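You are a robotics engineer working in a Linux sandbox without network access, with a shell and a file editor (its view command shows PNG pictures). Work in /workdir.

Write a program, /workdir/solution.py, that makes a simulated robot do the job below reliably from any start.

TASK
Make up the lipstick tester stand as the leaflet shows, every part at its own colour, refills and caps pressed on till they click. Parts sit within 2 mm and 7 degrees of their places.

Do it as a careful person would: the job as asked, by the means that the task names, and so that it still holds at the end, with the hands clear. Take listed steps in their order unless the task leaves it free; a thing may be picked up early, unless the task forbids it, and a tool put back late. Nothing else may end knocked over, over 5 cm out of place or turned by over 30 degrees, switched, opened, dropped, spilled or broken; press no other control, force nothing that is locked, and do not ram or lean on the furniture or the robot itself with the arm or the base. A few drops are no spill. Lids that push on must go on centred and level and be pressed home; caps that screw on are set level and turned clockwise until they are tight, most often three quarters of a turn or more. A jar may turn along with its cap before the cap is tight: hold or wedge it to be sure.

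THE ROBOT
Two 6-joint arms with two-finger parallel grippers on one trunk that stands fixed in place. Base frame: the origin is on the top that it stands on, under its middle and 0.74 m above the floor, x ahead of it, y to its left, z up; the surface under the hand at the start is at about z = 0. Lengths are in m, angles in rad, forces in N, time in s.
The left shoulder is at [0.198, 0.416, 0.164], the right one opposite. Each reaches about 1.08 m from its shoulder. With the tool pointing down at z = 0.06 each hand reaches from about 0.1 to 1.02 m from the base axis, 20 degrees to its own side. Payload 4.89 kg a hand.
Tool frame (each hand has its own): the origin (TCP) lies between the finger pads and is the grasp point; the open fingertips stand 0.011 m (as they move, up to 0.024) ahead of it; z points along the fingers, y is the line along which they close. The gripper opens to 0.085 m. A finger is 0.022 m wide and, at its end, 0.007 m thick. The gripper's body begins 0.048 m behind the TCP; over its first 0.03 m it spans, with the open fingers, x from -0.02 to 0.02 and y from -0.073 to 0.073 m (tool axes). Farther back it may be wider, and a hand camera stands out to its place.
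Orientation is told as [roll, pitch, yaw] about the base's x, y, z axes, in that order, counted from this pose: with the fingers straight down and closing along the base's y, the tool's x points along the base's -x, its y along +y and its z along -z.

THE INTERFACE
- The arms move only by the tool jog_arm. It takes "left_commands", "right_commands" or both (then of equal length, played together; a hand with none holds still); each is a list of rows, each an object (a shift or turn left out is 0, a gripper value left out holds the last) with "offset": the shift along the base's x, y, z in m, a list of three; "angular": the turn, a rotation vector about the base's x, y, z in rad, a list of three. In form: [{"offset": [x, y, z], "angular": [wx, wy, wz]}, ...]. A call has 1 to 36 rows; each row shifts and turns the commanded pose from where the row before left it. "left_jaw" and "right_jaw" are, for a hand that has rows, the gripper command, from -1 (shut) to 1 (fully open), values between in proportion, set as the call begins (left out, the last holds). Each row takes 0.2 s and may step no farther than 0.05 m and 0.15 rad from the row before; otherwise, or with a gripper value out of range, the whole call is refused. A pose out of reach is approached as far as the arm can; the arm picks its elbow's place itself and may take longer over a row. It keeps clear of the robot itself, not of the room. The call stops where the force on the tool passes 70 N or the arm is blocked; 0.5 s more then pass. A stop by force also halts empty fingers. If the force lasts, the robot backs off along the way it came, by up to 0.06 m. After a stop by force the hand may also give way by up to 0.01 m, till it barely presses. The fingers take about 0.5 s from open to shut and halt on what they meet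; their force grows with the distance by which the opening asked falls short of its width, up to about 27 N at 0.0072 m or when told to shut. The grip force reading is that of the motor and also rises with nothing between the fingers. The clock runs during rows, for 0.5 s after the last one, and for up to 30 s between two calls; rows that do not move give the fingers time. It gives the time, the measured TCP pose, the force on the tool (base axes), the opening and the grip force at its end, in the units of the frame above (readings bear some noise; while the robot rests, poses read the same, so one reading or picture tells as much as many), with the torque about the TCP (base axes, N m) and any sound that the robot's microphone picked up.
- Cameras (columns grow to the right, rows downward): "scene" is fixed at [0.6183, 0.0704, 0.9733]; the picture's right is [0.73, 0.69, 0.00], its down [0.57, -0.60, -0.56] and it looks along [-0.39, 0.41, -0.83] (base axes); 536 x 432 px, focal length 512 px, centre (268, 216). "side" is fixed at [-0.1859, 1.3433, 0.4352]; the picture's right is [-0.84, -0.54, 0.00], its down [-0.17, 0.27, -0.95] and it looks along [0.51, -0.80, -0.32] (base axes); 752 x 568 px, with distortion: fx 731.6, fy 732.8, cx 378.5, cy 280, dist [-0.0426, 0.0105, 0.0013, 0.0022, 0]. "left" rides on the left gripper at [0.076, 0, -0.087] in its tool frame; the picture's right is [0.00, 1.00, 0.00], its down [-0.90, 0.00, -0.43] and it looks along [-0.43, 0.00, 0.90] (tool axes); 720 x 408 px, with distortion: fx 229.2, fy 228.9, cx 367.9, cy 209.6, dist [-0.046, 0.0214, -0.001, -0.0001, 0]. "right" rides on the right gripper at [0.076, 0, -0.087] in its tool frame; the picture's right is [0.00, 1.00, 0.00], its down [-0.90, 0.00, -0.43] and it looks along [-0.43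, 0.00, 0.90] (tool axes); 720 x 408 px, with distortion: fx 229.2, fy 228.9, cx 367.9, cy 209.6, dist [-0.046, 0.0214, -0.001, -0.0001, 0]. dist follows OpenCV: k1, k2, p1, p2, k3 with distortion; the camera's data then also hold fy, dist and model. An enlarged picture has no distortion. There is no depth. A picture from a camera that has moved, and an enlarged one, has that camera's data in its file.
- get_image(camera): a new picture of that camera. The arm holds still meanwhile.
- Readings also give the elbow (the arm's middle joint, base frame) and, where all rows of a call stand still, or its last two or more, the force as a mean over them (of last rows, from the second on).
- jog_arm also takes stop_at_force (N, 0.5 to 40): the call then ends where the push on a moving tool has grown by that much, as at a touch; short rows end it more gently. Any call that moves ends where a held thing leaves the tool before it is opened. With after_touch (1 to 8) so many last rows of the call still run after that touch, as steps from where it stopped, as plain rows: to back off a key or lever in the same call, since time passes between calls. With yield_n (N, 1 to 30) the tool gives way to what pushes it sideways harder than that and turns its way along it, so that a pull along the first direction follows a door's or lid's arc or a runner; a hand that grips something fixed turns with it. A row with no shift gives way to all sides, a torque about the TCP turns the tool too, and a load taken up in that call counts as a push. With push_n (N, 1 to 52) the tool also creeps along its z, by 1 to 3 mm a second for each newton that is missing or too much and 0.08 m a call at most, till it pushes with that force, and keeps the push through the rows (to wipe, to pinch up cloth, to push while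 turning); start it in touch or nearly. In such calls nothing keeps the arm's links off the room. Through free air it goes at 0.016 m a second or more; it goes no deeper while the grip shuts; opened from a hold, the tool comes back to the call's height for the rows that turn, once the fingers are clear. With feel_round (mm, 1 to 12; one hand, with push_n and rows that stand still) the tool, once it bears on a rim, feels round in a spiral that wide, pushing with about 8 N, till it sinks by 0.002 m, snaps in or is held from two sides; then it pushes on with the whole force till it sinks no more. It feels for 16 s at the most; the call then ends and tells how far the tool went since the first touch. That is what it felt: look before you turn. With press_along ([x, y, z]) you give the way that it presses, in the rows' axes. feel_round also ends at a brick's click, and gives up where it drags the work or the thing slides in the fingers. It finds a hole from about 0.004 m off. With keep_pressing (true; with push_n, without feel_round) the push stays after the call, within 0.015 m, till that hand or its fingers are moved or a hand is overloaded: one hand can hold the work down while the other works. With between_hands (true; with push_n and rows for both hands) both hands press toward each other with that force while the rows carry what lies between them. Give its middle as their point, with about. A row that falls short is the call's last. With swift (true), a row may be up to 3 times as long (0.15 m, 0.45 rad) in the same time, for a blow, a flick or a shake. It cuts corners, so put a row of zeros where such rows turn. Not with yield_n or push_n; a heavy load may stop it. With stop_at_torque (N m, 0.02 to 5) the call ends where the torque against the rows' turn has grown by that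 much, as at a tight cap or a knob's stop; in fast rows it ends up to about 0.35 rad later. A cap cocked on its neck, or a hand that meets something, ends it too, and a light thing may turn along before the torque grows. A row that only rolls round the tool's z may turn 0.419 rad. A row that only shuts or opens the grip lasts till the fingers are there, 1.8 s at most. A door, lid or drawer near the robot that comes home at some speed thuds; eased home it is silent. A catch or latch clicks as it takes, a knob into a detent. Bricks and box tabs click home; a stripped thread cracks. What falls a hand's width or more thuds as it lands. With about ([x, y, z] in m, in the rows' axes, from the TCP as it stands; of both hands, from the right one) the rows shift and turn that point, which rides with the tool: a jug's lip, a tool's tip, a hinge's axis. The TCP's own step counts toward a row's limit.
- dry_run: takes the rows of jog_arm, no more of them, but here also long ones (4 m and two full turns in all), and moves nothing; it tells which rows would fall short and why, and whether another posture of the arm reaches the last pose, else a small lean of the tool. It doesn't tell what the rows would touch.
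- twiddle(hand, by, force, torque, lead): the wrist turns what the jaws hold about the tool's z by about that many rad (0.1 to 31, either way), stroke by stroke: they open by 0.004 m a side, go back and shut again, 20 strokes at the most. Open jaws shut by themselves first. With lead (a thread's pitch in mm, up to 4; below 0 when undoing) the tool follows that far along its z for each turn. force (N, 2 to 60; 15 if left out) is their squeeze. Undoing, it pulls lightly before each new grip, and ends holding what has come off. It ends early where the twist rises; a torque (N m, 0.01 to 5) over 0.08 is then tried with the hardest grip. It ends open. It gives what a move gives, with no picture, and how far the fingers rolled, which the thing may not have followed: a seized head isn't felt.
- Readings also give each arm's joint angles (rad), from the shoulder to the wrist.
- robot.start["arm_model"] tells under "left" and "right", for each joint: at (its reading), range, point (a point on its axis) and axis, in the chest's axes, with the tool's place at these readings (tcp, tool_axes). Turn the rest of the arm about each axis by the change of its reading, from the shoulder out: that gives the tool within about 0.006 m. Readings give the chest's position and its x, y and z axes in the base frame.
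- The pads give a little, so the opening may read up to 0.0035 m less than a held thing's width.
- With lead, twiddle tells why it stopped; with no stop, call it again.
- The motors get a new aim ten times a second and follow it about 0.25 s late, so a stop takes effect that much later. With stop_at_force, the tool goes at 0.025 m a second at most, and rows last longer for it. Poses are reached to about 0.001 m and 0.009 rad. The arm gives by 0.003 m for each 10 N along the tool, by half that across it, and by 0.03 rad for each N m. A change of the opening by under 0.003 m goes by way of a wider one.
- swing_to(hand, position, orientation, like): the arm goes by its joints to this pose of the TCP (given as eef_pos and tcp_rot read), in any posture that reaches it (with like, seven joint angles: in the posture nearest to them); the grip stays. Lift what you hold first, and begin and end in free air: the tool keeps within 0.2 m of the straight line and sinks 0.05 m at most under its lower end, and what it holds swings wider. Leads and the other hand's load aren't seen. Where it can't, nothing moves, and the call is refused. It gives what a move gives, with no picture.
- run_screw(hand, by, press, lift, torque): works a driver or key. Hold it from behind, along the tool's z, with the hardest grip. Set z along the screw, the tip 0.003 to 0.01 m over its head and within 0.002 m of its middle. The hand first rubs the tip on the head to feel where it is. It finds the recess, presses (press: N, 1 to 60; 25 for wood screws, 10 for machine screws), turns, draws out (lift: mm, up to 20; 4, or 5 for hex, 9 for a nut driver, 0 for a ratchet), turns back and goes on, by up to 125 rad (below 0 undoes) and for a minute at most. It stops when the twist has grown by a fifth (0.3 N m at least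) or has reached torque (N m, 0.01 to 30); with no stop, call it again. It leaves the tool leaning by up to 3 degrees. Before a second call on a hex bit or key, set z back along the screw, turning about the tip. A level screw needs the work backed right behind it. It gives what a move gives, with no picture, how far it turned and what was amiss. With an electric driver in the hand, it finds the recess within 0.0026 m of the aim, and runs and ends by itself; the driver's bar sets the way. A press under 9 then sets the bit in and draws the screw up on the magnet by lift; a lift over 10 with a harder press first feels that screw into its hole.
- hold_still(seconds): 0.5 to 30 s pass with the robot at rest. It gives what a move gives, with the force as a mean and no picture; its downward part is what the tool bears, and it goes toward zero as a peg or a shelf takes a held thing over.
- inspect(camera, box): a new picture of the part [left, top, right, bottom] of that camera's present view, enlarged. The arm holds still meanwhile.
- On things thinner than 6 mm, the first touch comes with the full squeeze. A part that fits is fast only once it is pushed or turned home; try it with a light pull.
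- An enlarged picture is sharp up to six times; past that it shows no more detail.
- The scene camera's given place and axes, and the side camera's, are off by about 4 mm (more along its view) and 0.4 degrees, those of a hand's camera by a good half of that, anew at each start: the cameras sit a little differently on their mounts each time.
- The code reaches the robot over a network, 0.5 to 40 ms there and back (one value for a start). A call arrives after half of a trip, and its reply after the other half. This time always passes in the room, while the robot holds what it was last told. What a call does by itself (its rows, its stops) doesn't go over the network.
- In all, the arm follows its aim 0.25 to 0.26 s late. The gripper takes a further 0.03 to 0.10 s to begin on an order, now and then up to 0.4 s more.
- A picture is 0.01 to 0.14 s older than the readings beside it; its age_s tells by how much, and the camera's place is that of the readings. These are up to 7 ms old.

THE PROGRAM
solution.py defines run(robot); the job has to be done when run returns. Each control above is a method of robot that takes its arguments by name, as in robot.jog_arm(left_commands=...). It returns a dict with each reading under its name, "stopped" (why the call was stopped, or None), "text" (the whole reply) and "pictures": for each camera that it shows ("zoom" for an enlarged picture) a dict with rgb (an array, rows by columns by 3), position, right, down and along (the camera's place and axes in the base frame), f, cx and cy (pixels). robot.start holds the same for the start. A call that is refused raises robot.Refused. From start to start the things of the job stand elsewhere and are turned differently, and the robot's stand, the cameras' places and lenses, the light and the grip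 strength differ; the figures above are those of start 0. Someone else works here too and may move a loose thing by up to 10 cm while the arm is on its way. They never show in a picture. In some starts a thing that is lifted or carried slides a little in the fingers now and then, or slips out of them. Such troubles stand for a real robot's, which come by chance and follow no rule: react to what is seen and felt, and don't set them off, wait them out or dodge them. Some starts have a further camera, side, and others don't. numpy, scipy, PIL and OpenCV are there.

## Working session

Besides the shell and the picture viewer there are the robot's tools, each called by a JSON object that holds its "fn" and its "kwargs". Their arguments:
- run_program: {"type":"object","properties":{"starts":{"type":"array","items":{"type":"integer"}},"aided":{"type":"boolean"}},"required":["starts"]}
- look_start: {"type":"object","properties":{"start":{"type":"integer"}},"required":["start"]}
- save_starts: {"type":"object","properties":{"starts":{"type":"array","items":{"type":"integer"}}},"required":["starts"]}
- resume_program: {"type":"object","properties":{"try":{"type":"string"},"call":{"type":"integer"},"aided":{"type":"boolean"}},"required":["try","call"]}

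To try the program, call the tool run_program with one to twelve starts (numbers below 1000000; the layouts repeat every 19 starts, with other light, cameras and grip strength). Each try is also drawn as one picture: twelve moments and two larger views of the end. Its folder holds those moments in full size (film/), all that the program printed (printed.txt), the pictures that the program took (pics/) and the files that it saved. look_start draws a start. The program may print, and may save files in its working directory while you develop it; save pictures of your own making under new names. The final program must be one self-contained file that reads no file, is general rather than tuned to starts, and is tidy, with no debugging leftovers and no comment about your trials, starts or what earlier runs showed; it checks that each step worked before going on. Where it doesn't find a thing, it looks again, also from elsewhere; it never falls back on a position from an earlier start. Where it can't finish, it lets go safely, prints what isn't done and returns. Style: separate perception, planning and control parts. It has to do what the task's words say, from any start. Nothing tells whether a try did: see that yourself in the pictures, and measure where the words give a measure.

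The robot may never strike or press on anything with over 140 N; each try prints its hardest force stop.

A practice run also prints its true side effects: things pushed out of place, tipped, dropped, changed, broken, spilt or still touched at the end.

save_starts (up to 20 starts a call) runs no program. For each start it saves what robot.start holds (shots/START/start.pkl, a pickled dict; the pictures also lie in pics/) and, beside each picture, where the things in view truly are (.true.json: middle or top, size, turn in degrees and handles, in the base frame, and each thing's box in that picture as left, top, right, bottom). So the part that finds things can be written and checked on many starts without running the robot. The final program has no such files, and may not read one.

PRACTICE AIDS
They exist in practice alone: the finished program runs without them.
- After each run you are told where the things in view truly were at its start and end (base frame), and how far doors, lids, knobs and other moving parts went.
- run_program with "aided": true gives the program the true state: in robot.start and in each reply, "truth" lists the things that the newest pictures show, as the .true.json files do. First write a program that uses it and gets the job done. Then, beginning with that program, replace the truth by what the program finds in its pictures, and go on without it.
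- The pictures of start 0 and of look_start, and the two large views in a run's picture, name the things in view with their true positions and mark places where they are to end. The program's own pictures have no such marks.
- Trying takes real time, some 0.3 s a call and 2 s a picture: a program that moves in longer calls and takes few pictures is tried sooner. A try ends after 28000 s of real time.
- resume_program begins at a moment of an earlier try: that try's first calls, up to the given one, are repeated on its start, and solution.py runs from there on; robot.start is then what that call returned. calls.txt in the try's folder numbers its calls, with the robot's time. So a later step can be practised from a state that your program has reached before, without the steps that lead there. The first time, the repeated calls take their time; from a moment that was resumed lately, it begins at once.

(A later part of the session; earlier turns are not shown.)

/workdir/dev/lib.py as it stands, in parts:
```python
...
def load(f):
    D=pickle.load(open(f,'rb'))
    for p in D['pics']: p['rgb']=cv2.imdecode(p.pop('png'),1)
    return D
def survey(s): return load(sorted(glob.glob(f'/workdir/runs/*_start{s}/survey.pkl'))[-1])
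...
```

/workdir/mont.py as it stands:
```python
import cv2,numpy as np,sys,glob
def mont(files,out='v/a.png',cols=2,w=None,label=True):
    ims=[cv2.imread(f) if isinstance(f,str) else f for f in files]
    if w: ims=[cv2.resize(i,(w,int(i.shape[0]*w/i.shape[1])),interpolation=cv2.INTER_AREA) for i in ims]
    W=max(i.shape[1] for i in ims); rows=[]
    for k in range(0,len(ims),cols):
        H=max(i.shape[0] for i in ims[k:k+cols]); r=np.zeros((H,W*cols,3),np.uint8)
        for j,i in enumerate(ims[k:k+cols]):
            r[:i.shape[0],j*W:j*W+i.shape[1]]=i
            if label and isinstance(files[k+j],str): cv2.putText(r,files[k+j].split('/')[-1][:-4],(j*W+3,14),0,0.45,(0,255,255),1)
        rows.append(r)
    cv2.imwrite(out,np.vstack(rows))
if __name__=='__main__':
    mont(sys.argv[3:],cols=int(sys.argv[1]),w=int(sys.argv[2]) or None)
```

```bash
cd /workdir && cat dev/lib.py dev/p1.py dev/survey_run.py
```

```text
import sys,pickle,cv2,glob,numpy as np
sys.path.insert(0,'/workdir')
from mont import mont
np.set_printoptions(precision=4,suppress=True,linewidth=170)
def load(f):
    D=pickle.load(open(f,'rb'))
    for p in D['pics']: p['rgb']=cv2.imdecode(p.pop('png'),1)
    return D
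def survey(s): return load(sorted(glob.glob(f'/workdir/runs/*_start{s}/survey.pkl'))[-1])
def bgr(p,g=1.): return (255*(p['rgb'][...,::-1]/255.)**g).astype('u1')
def views_of(D,pics=None):
    from core import Camera,View
    P=pics or [p for p in D['pics'][4:] if p['cam']=='left']
    cam=Camera(P[0],P[0]['tool']); V=[View(p,p['tool'],p['w'],cam) for p in P]; cam.balance(V); return cam,V
def tname(t): return {'case':'%s lipstick case','cap':'%s-topped cap','refill':'%s lipstick refill','sign':'%scream header sign','stand':'%sblack tester stand'}[t.kind]%t.colour
from lib import *
from core import *
import time
for s in map(int,sys.argv[1:]):
    D=survey(s); T=D['truth']; t0=time.time(); cam,V=views_of(D)
    stand,cols=find_stand(V); t1=time.time(); parts=find_parts(V,stand); t2=time.time(); sign=find_sign(V); t3=time.time()
    out=[]; false=[]; got={}
    for p in parts+[stand,sign]:
        if p is None: continue
        t=T[tname(p)]; e=(p.middle-t['centre'])*1000
        if norm(e)<8: got[p.name]=(p.score,norm(e),p,t)
        else: false.append('%s %.2f %s'%(p.name,p.score,p.middle.round(2)))
    miss=[n for n in [f'{c} {k}' for c in COLOURS for k in('case','cap','refill')]+['stand','sign'] if n not in got]
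    ks=lambda k:[v for n,v in got.items() if n.endswith(k)] or [(0,0)]
    print(s,''.join(c[:2] for c in cols),'t %.0f %.0f %.0f'%(t1-t0,t2-t1,t3-t2),' '.join('%s %.2f/%.1f'%(k,min(v[0] for v in ks(k)),max(v[1] for v in ks(k))) for k in('case','cap','refill','stand','sign')),
      'yaw',max(abs(round(np.degrees(wrap(bearing(v[2].pose[:3,0])-np.radians(v[3]['yaw']),np.pi/2)))) for v in ks('case')),'tilt',[(round(np.degrees(v[2].tilt)),v[3]['tilt']) for v in ks('refill') if v[2].tilt>.06 or v[3]['tilt']],'MISS' if miss else '',miss or '',false)
import pickle
class Hand:
    def __init__(self, robot, name):
        self.robot, self.name, self.arm = robot, name, Arm(name, robot.start)
        self.reply = robot.start; self.aim = self.pose; self.log = []
    @property
    def pose(self):
        return frame(self.reply[self.name + "_eef_pos"], Rotation.from_euler("xyz", self.reply[self.name + "_tcp_rot"]).as_matrix() @ DOWN)
    @property
    def q(self): return np.array(self.reply[self.name + "_joint angles"])[Arm.JOINTS]
    def follow(self, path, rest=1, slow=1, tag='', **options):
        poses = np.concatenate([self.aim[None], path]); self.aim = path[-1]
        cost = np.r_[0, np.cumsum(np.maximum(norm(np.diff(origin(poses), axis=0)) / 0.048, norm(rotvec(axes(poses[1:]) @ np.swapaxes(axes(poses[:-1]), 1, 2))) / 0.143))]
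        n = max(1, int(np.ceil(cost[-1]*slow)))
        at = np.interp(np.linspace(0, cost[-1], n + 1), cost, np.arange(len(poses)))
        i = np.minimum(at.astype(int), len(poses) - 2); f = (at - i)[:, None]
        P = origin(poses[i]) + f * (origin(poses[i + 1]) - origin(poses[i]))
        R = turn(f * rotvec(axes(poses[i + 1]) @ np.swapaxes(axes(poses[i]), 1, 2))) @ axes(poses[i])
        rows = [dict(offset=list(d), angular=list(w)) for d, w in zip(np.diff(P, axis=0), rotvec(R[1:] @ np.swapaxes(R[:-1], 1, 2)))] + [{}] * rest
        for k in range(0, len(rows), 36):
            self.reply = self.robot.jog_arm(**{self.name + "_commands": rows[k:k + 36]}, **options)
        self.log.append((tag, self.aim, self.pose, self.q, self.reply[self.name+'_force']))
        e = origin(self.pose) - origin(path[-1]); a = norm(rotvec(axes(self.pose) @ axes(path[-1]).T))
        if norm(e) > 0.008 or a > 0.03 or self.reply['stopped']: print('off', self.name, origin(path[-1]).round(3), e.round(4), round(a, 3), self.reply['stopped'], [k for k in self.reply if 'reach' in k])
    def swing(self, *goals, **k):
        q = [self.arm.joints(self.aim)] + [self.arm.joints(g) for g in goals]
        Q = np.concatenate([np.linspace(a, b, 30)[1:] for a, b in zip(q, q[1:])])
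        self.follow(self.arm.links(Q)['pose'], **k)
def run(robot):
    L, R = Hand(robot, 'left'), Hand(robot, 'right'); pics = []; truth = {}
    def keep(r, cam, key=None):
        p = dict(r['pictures'][key or cam]); p['png'] = cv2.imencode('.png', p.pop('rgb'))[1]; p['cam'] = cam; p['tool'] = L.pose; p['q'] = L.q; p['qr'] = R.q; p['w'] = L.reply['left_gripper_width']
        pics.append(p)
        for t in r.get('truth', []): truth[t['name']] = t
    def shot(cam='left'): keep(robot.get_image(camera=cam), cam)
    for c in robot.start['pictures']: keep(robot.start, c)
    def polar(h, az, r, z, yaw): return pointing_down(h.arm.base * (1, 1, 0) + r * heading(az) + z * Z, az + yaw)
    d = origin(R.pose) - R.arm.base; az = bearing(d)
    q0 = R.q; q2 = np.array([0.5, 0, 1.05, 2.62, np.pi/2, q0[5]]); q1 = q2.copy(); q1[0] = q0[0]; q1[3] = 1.05+0.6
    R.swing(R.arm.links(q1)['pose'], R.arm.links(q2)['pose'])
    d = origin(L.pose) - L.arm.base
    for a in np.radians(np.linspace(75, -72, 7)):
        L.swing(polar(L, a, 0.48, 0.27, -np.pi / 2)); shot()
    for a in np.radians(np.linspace(-85, 110, 8)):
        L.swing(polar(L, a, 0.30, 0.24, -np.pi / 2)); shot()
    shot('scene')
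    if 'side' in robot.start['pictures']: shot('side')
    a = 0.6; H = polar(L, a, 0.30, 0.26, -np.pi / 2); L.swing(H, tag='hover')
    L.follow(shifted(H, -0.06 * Z)[None], tag='down')
    for name, d in (('tan', heading(a + np.pi / 2)), ('rad', heading(a))):
        for sg in (1, -1):
            for k in range(7): L.follow(shifted(L.aim, sg * 0.0006 * d)[None], rest=0, tag=name)
    for k in range(4): L.follow(shifted(L.aim, -0.005 * Z)[None], rest=0, tag='z')
    for k in range(3): L.follow(shifted(L.aim, -0.01 * Z)[None], rest=0, tag='zslow', stop_at_force=20)
    L.follow(L.aim[None], rest=10, tag='wait')
    for k in range(4):
        c = L.aim; L.follow(shifted(c, 0.03 * Z + 0.02 * heading(k * 1.7))[None], rest=0, tag='away')
        L.follow(c[None], rest=0, slow=1 + 3 * (k % 2), tag='back%d' % (k % 2))
    print('t', L.reply['time'])
    pickle.dump(dict(log=L.log, pics=pics, truth=truth, start={k: v for k, v in robot.start.items() if k != 'pictures'}), open('survey.pkl', 'wb'))
```

```bash
cd /workdir && cat mont.py; ls v | head -30; cat > dev/t0.py <<'E'
from lib import *
D=survey(0)
for k,t in D['truth'].items(): print(k,{a:b for a,b in t.items() if a!='name'})
print(D['start'].keys())
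p=D['pics'][5]; print({k:(v if k!='rgb' else v.shape) for k,v in p.items()})
E
cd dev && python t0.py
```

```text
import cv2,numpy as np,sys,glob
def mont(files,out='v/a.png',cols=2,w=None,label=True):
    ims=[cv2.imread(f) if isinstance(f,str) else f for f in files]
    if w: ims=[cv2.resize(i,(w,int(i.shape[0]*w/i.shape[1])),interpolation=cv2.INTER_AREA) for i in ims]
    W=max(i.shape[1] for i in ims); rows=[]
    for k in range(0,len(ims),cols):
        H=max(i.shape[0] for i in ims[k:k+cols]); r=np.zeros((H,W*cols,3),np.uint8)
        for j,i in enumerate(ims[k:k+cols]):
            r[:i.shape[0],j*W:j*W+i.shape[1]]=i
            if label and isinstance(files[k+j],str): cv2.putText(r,files[k+j].split('/')[-1][:-4],(j*W+3,14),0,0.45,(0,255,255),1)
        rows.append(r)
    cv2.imwrite(out,np.vstack(rows))
if __name__=='__main__':
    mont(sys.argv[3:],cols=int(sys.argv[1]),w=int(sys.argv[2]) or None)
a.png
b.png
black tester stand {'centre': [0.293, 0.58, 0.013], 'size': [0.2, 0.1, 0.026], 'yaw': -105.0, 'tilt': 0, 'foot_top_z': [0.0, 0.026]}
red lipstick case {'centre': [0.135, 0.521, 0.018], 'size': [0.022, 0.022, 0.036], 'yaw': 45.0, 'tilt': 0, 'foot_top_z': [0.0, 0.036]}
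orange lipstick case {'centre': [0.313, 0.858, 0.018], 'size': [0.022, 0.022, 0.036], 'yaw': 140.0, 'tilt': 0, 'foot_top_z': [0.0, 0.036]}
pink lipstick case {'centre': [0.297, 0.797, 0.018], 'size': [0.022, 0.022, 0.036], 'yaw': -73.0, 'tilt': 0, 'foot_top_z': [0.0, 0.036]}
purple lipstick case {'centre': [0.44, 0.567, 0.018], 'size': [0.022, 0.022, 0.036], 'yaw': -23.0, 'tilt': 0, 'foot_top_z': [0.0, 0.036]}
cream header sign {'centre': [0.434, 0.323, 0.055], 'size': [0.14, 0.004, 0.1], 'yaw': -88.0, 'tilt': 0, 'foot_top_z': [0.005, 0.105]}
red lipstick refill {'centre': [0.107, 0.288, 0.031], 'size': [0.021, 0.021, 0.063], 'yaw': -58.0, 'tilt': 0, 'foot_top_z': [0.0, 0.063]}
red-topped cap {'centre': [0.427, 0.835, 0.024], 'size': [0.021, 0.021, 0.048], 'yaw': 105.0, 'tilt': 0, 'foot_top_z': [0.0, 0.048]}
orange lipstick refill {'centre': [0.051, 0.268, 0.009], 'size': [0.021, 0.021, 0.063], 'yaw': -17.0, 'tilt': 98, 'foot_top_z': [-0.01, 0.028]}
orange-topped cap {'centre': [0.47, 0.665, 0.024], 'size': [0.021, 0.021, 0.048], 'yaw': 40.0, 'tilt': 0, 'foot_top_z': [0.0, 0.048]}
pink lipstick refill {'centre': [0.368, 0.187, 0.031], 'size': [0.021, 0.021, 0.063], 'yaw': 2.0, 'tilt': 0, 'foot_top_z': [0.0, 0.063]}
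pink-topped cap {'centre': [0.371, 0.779, 0.024], 'size': [0.021, 0.021, 0.048], 'yaw': 117.0, 'tilt': 0, 'foot_top_z': [0.0, 0.048]}
purple lipstick refill {'centre': [0.368, 0.258, 0.031], 'size': [0.021, 0.021, 0.063], 'yaw': -164.0, 'tilt': 0, 'foot_top_z': [0.0, 0.063]}
purple-topped cap {'centre': [0.306, 0.736, 0.024], 'size': [0.021, 0.021, 0.048], 'yaw': 80.0, 'tilt': 0, 'foot_top_z': [0.0, 0.048]}
spray pump {'centre': [0.355, 0.08, 0.057], 'size': [0.016, 0.016, 0.088], 'yaw': -90.0, 'tilt': 0, 'foot_top_z': [0.013, 0.101]}
leaflet {'centre': [0.62, 0.546, 0.133], 'size': [0.42, 0.193, 0.265], 'yaw': -93.0, 'tilt': 0, 'foot_top_z': [0.0, 0.265]}
supply carton {'centre': [0.655, -0.455, 0.055], 'size': [0.18, 0.13, 0.11], 'yaw': -96.0, 'tilt': 0, 'foot_top_z': [0.0, 0.11]}
slotted sign holder {'centre': [0.434, 0.323, 0.009], 'size': [0.156, 0.044, 0.018], 'yaw': -88.0, 'tilt': 0, 'foot_top_z': [0.0, 0.018]}
neroli flask {'centre': [0.245, 0.125, 0.041], 'size': [0.044, 0.03, 0.081], 'yaw': -76.0, 'tilt': 0, 'foot_top_z': [0.0, 0.081]}
refill holder {'centre': [0.26, 0.27, 0.014], 'size': [0.096, 0.096, 0.028], 'yaw': -90.0, 'tilt': 0, 'foot_top_z': [0.0, 0.028]}
dict_keys(['stopped', 'text', 'time', 'left_eef_pos', 'left_tcp_rot', 'left_force', 'left_torque', 'left_gripper_width', 'left_gripper_force', 'left_joint angles', 'left_elbow', 'right_eef_pos', 'right_tcp_rot', 'right_force', 'right_torque', 'right_gripper_width', 'right_gripper_force', 'right_joint angles', 'right_elbow', 'chest position', 'chest axes', 'truth', 'arm_model'])
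{'position': array([0.3062, 0.84  , 0.3582]), 'right': array([0.6375, 0.7705, 0.001 ]), 'down': array([ 0.6973, -0.5773,  0.4248]), 'along': array([ 0.3279, -0.2701, -0.9053]), 'f': 229.2, 'cx': 367.9, 'cy': 209.6, 'fy': 228.9, 'dist': array([-0.046 ,  0.0214, -0.001 , -0.0001,  0.    ]), 'model': 'radial', 'age_s': 0.105, 'cam': 'left', 'tool': array([[-0.7693,  0.6389, -0.0026,  0.3642],
       [ 0.6388,  0.7693,  0.0047,  0.7905],
       [ 0.005 ,  0.002 , -1.    ,  0.2703],
       [ 0.    ,  0.    ,  0.    ,  1.    ]]), 'q': array([-1.164, -0.059,  1.824,  1.77 ,  1.574, -1.857]), 'qr': array([-0.771, -0.305,  2.04 ,  1.733,  1.562,  0.456]), 'w': 0.0851, 'rgb': (408, 720, 3)}
```

View /workdir/start0/pics/000_scene.png

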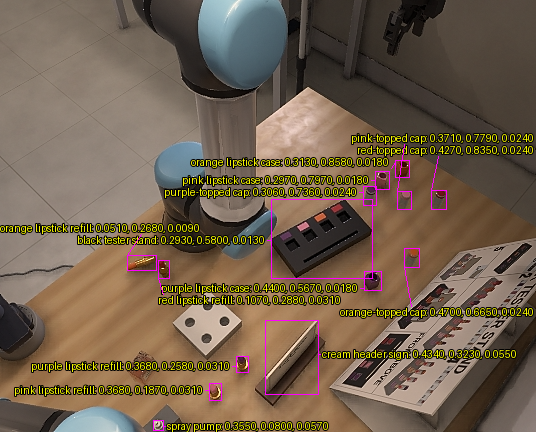

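```bash
cd /workdir && cat > dev/t0.py <<'E'
from lib import *
for r in ('005','006','007','008'):
    try: D=pickle.load(open(f'/workdir/runs/{r}_start0/pics.pkl','rb'))
    except Exception as e: print(r,e); continue
    print(r,type(D),len(D))
    P=D if isinstance(D,list) else D.get('pics',D)
    if isinstance(P,dict): P=[dict(v,tag=k) for k,v in P.items()]
    print([ (i,p.get('tag',p.get('name')),round(p['f']),np.round(p['tool'][0][2],3) if 'tool' in p else None) for i,p in enumerate(P)], P[0].keys())
E
cd dev && python t0.py; cat ../hm2.py | head -70
```

```text
005 <class 'list'> 14
[(0, '', 229, np.float64(0.13)), (1, '', 412, np.float64(0.13)), (2, '', 229, np.float64(0.13)), (3, '', 412, np.float64(0.13)), (4, '', 229, np.float64(0.13)), (5, '', 412, np.float64(0.13)), (6, '', 229, np.float64(0.129)), (7, '', 412, np.float64(0.129)), (8, '', 229, np.float64(0.129)), (9, '', 412, np.float64(0.129)), (10, '', 229, np.float64(0.101)), (11, '', 412, np.float64(0.101)), (12, '', 229, np.float64(0.111)), (13, '', 412, np.float64(0.111))] dict_keys(['position', 'right', 'down', 'along', 'f', 'cx', 'cy', 'fy', 'dist', 'model', 'age_s', 'rgb', 'tag', 'hand', 'tool'])
006 <class 'list'> 40
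[(0, '', 229, np.float64(0.1)), (1, '', 677, np.float64(0.1)), (2, '', 674, np.float64(0.041)), (3, '', 674, np.float64(0.19)), (4, '', 229, np.float64(0.077)), (5, '', 676, np.float64(0.077)), (6, '', 674, np.float64(0.073)), (7, '', 2964, None), (8, '', 229, np.float64(0.18)), (9, '', 2964, None), (10, '', 229, np.float64(0.107)), (11, '', 677, np.float64(0.107)), (12, '', 674, np.float64(0.048)), (13, '', 674, np.float64(0.191)), (14, '', 229, np.float64(0.103)), (15, '', 676, np.float64(0.103)), (16, '', 674, np.float64(0.081)), (17, '', 2964, None), (18, '', 229, np.float64(0.167)), (19, '', 2964, None), (20, '', 229, np.float64(0.107)), (21, '', 677, np.float64(0.107)), (22, '', 674, np.float64(0.046)), (23, '', 674, np.float64(0.189)), (24, '', 229, np.float64(0.128)), (25, '', 676, np.float64(0.128)), (26, '', 674, np.float64(0.085)), (27, '', 2964, None), (28, '', 229, np.float64(0.148)), (29, '', 2964, None), (30, '', 229, np.float64(0.159)), (31, '', 677, np.float64(0.159)), (32, '', 674, np.float64(0.099)), (33, '', 674, np.float64(0.19)), (34, '', 229, np.float64(0.134)), (35, '', 676, np.float64(0.134)), (36, '', 674, np.float64(0.098)), (37, '', 2964, None), (38, '', 229, np.float64(0.142)), (39, '', 2964, None)] dict_keys(['position', 'right', 'down', 'along', 'f', 'cx', 'cy', 'fy', 'dist', 'model', 'age_s', 'rgb', 'tag', 'hand', 'tool'])
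007 <class 'list'> 16
[(0, '', 674, np.float64(0.2)), (1, '', 676, np.float64(0.072)), (2, '', 3775, None), (3, '', 676, np.float64(0.17)), (4, '', 674, np.float64(0.2)), (5, '', 676, np.float64(0.099)), (6, '', 3775, None), (7, '', 676, np.float64(0.17)), (8, '', 674, np.float64(0.2)), (9, '', 676, np.float64(0.141)), (10, '', 3775, None), (11, '', 676, np.float64(0.17)), (12, '', 674, np.float64(0.199)), (13, '', 676, np.float64(0.125)), (14, '', 3775, None), (15, '', 676, np.float64(0.17))] dict_keys(['position', 'right', 'down', 'along', 'f', 'cx', 'cy', 'age_s', 'rgb', 'tag', 'hand', 'tool'])
008 <class 'list'> 5
[(0, '', 512, None), (1, '', 1025, None), (2, '', 229, np.float64(0.299)), (3, '', 732, None), (4, '', 512, None)] dict_keys(['position', 'right', 'down', 'along', 'f', 'cx', 'cy', 'age_s', 'rgb', 'tag', 'hand'])
from hm import *
import hm
ims=[]
b0=hm.boxes
hm.boxes=lambda w:b0(w)[-2:]
for s,c in((3,'scene'),(17,'scene'),(15,'scene'),(9,'side'),(8,'side'),(7,'side'),(3,'side'),(14,'side')):
    st=pickle.load(open(f'shots/{s}/start.pkl','rb'))
    p=st['pictures'][c]; tool=(np.array(st['left_eef_pos']),tool_R(st['left_tcp_rot']))
    uv=proj(p,tool[0]+Z*0.08); sc=p['f']/np.linalg.norm(tool[0]-p['position']); h=int(sc*0.125)
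    im=draw(p,tool,0.085,3); u,v=(uv*3).astype(int); x=im[max(0,v-3*h):max(1,v+3*h),max(0,u-3*h):u+3*h]
    if x.size: ims.append(cv2.resize(x,(360,360)))
mont(ims,cols=4)
```

```bash
cd /workdir && cat > dev/t0.py <<'E'
from lib import *
P=pickle.load(open(f'/workdir/runs/006_start0/pics.pkl','rb'))
def im(p):
    a=p['rgb']
    if a.ndim==1: a=cv2.imdecode(a,1)
    return (255*(a[...,::-1]/255.)**0.7).astype('u1')
mont([im(P[i]) for i in (1,2,11,12,21,22,31,32)],'/workdir/v/a.png',cols=2)
E
cd dev && python t0.py
```

```text
(no output)
```

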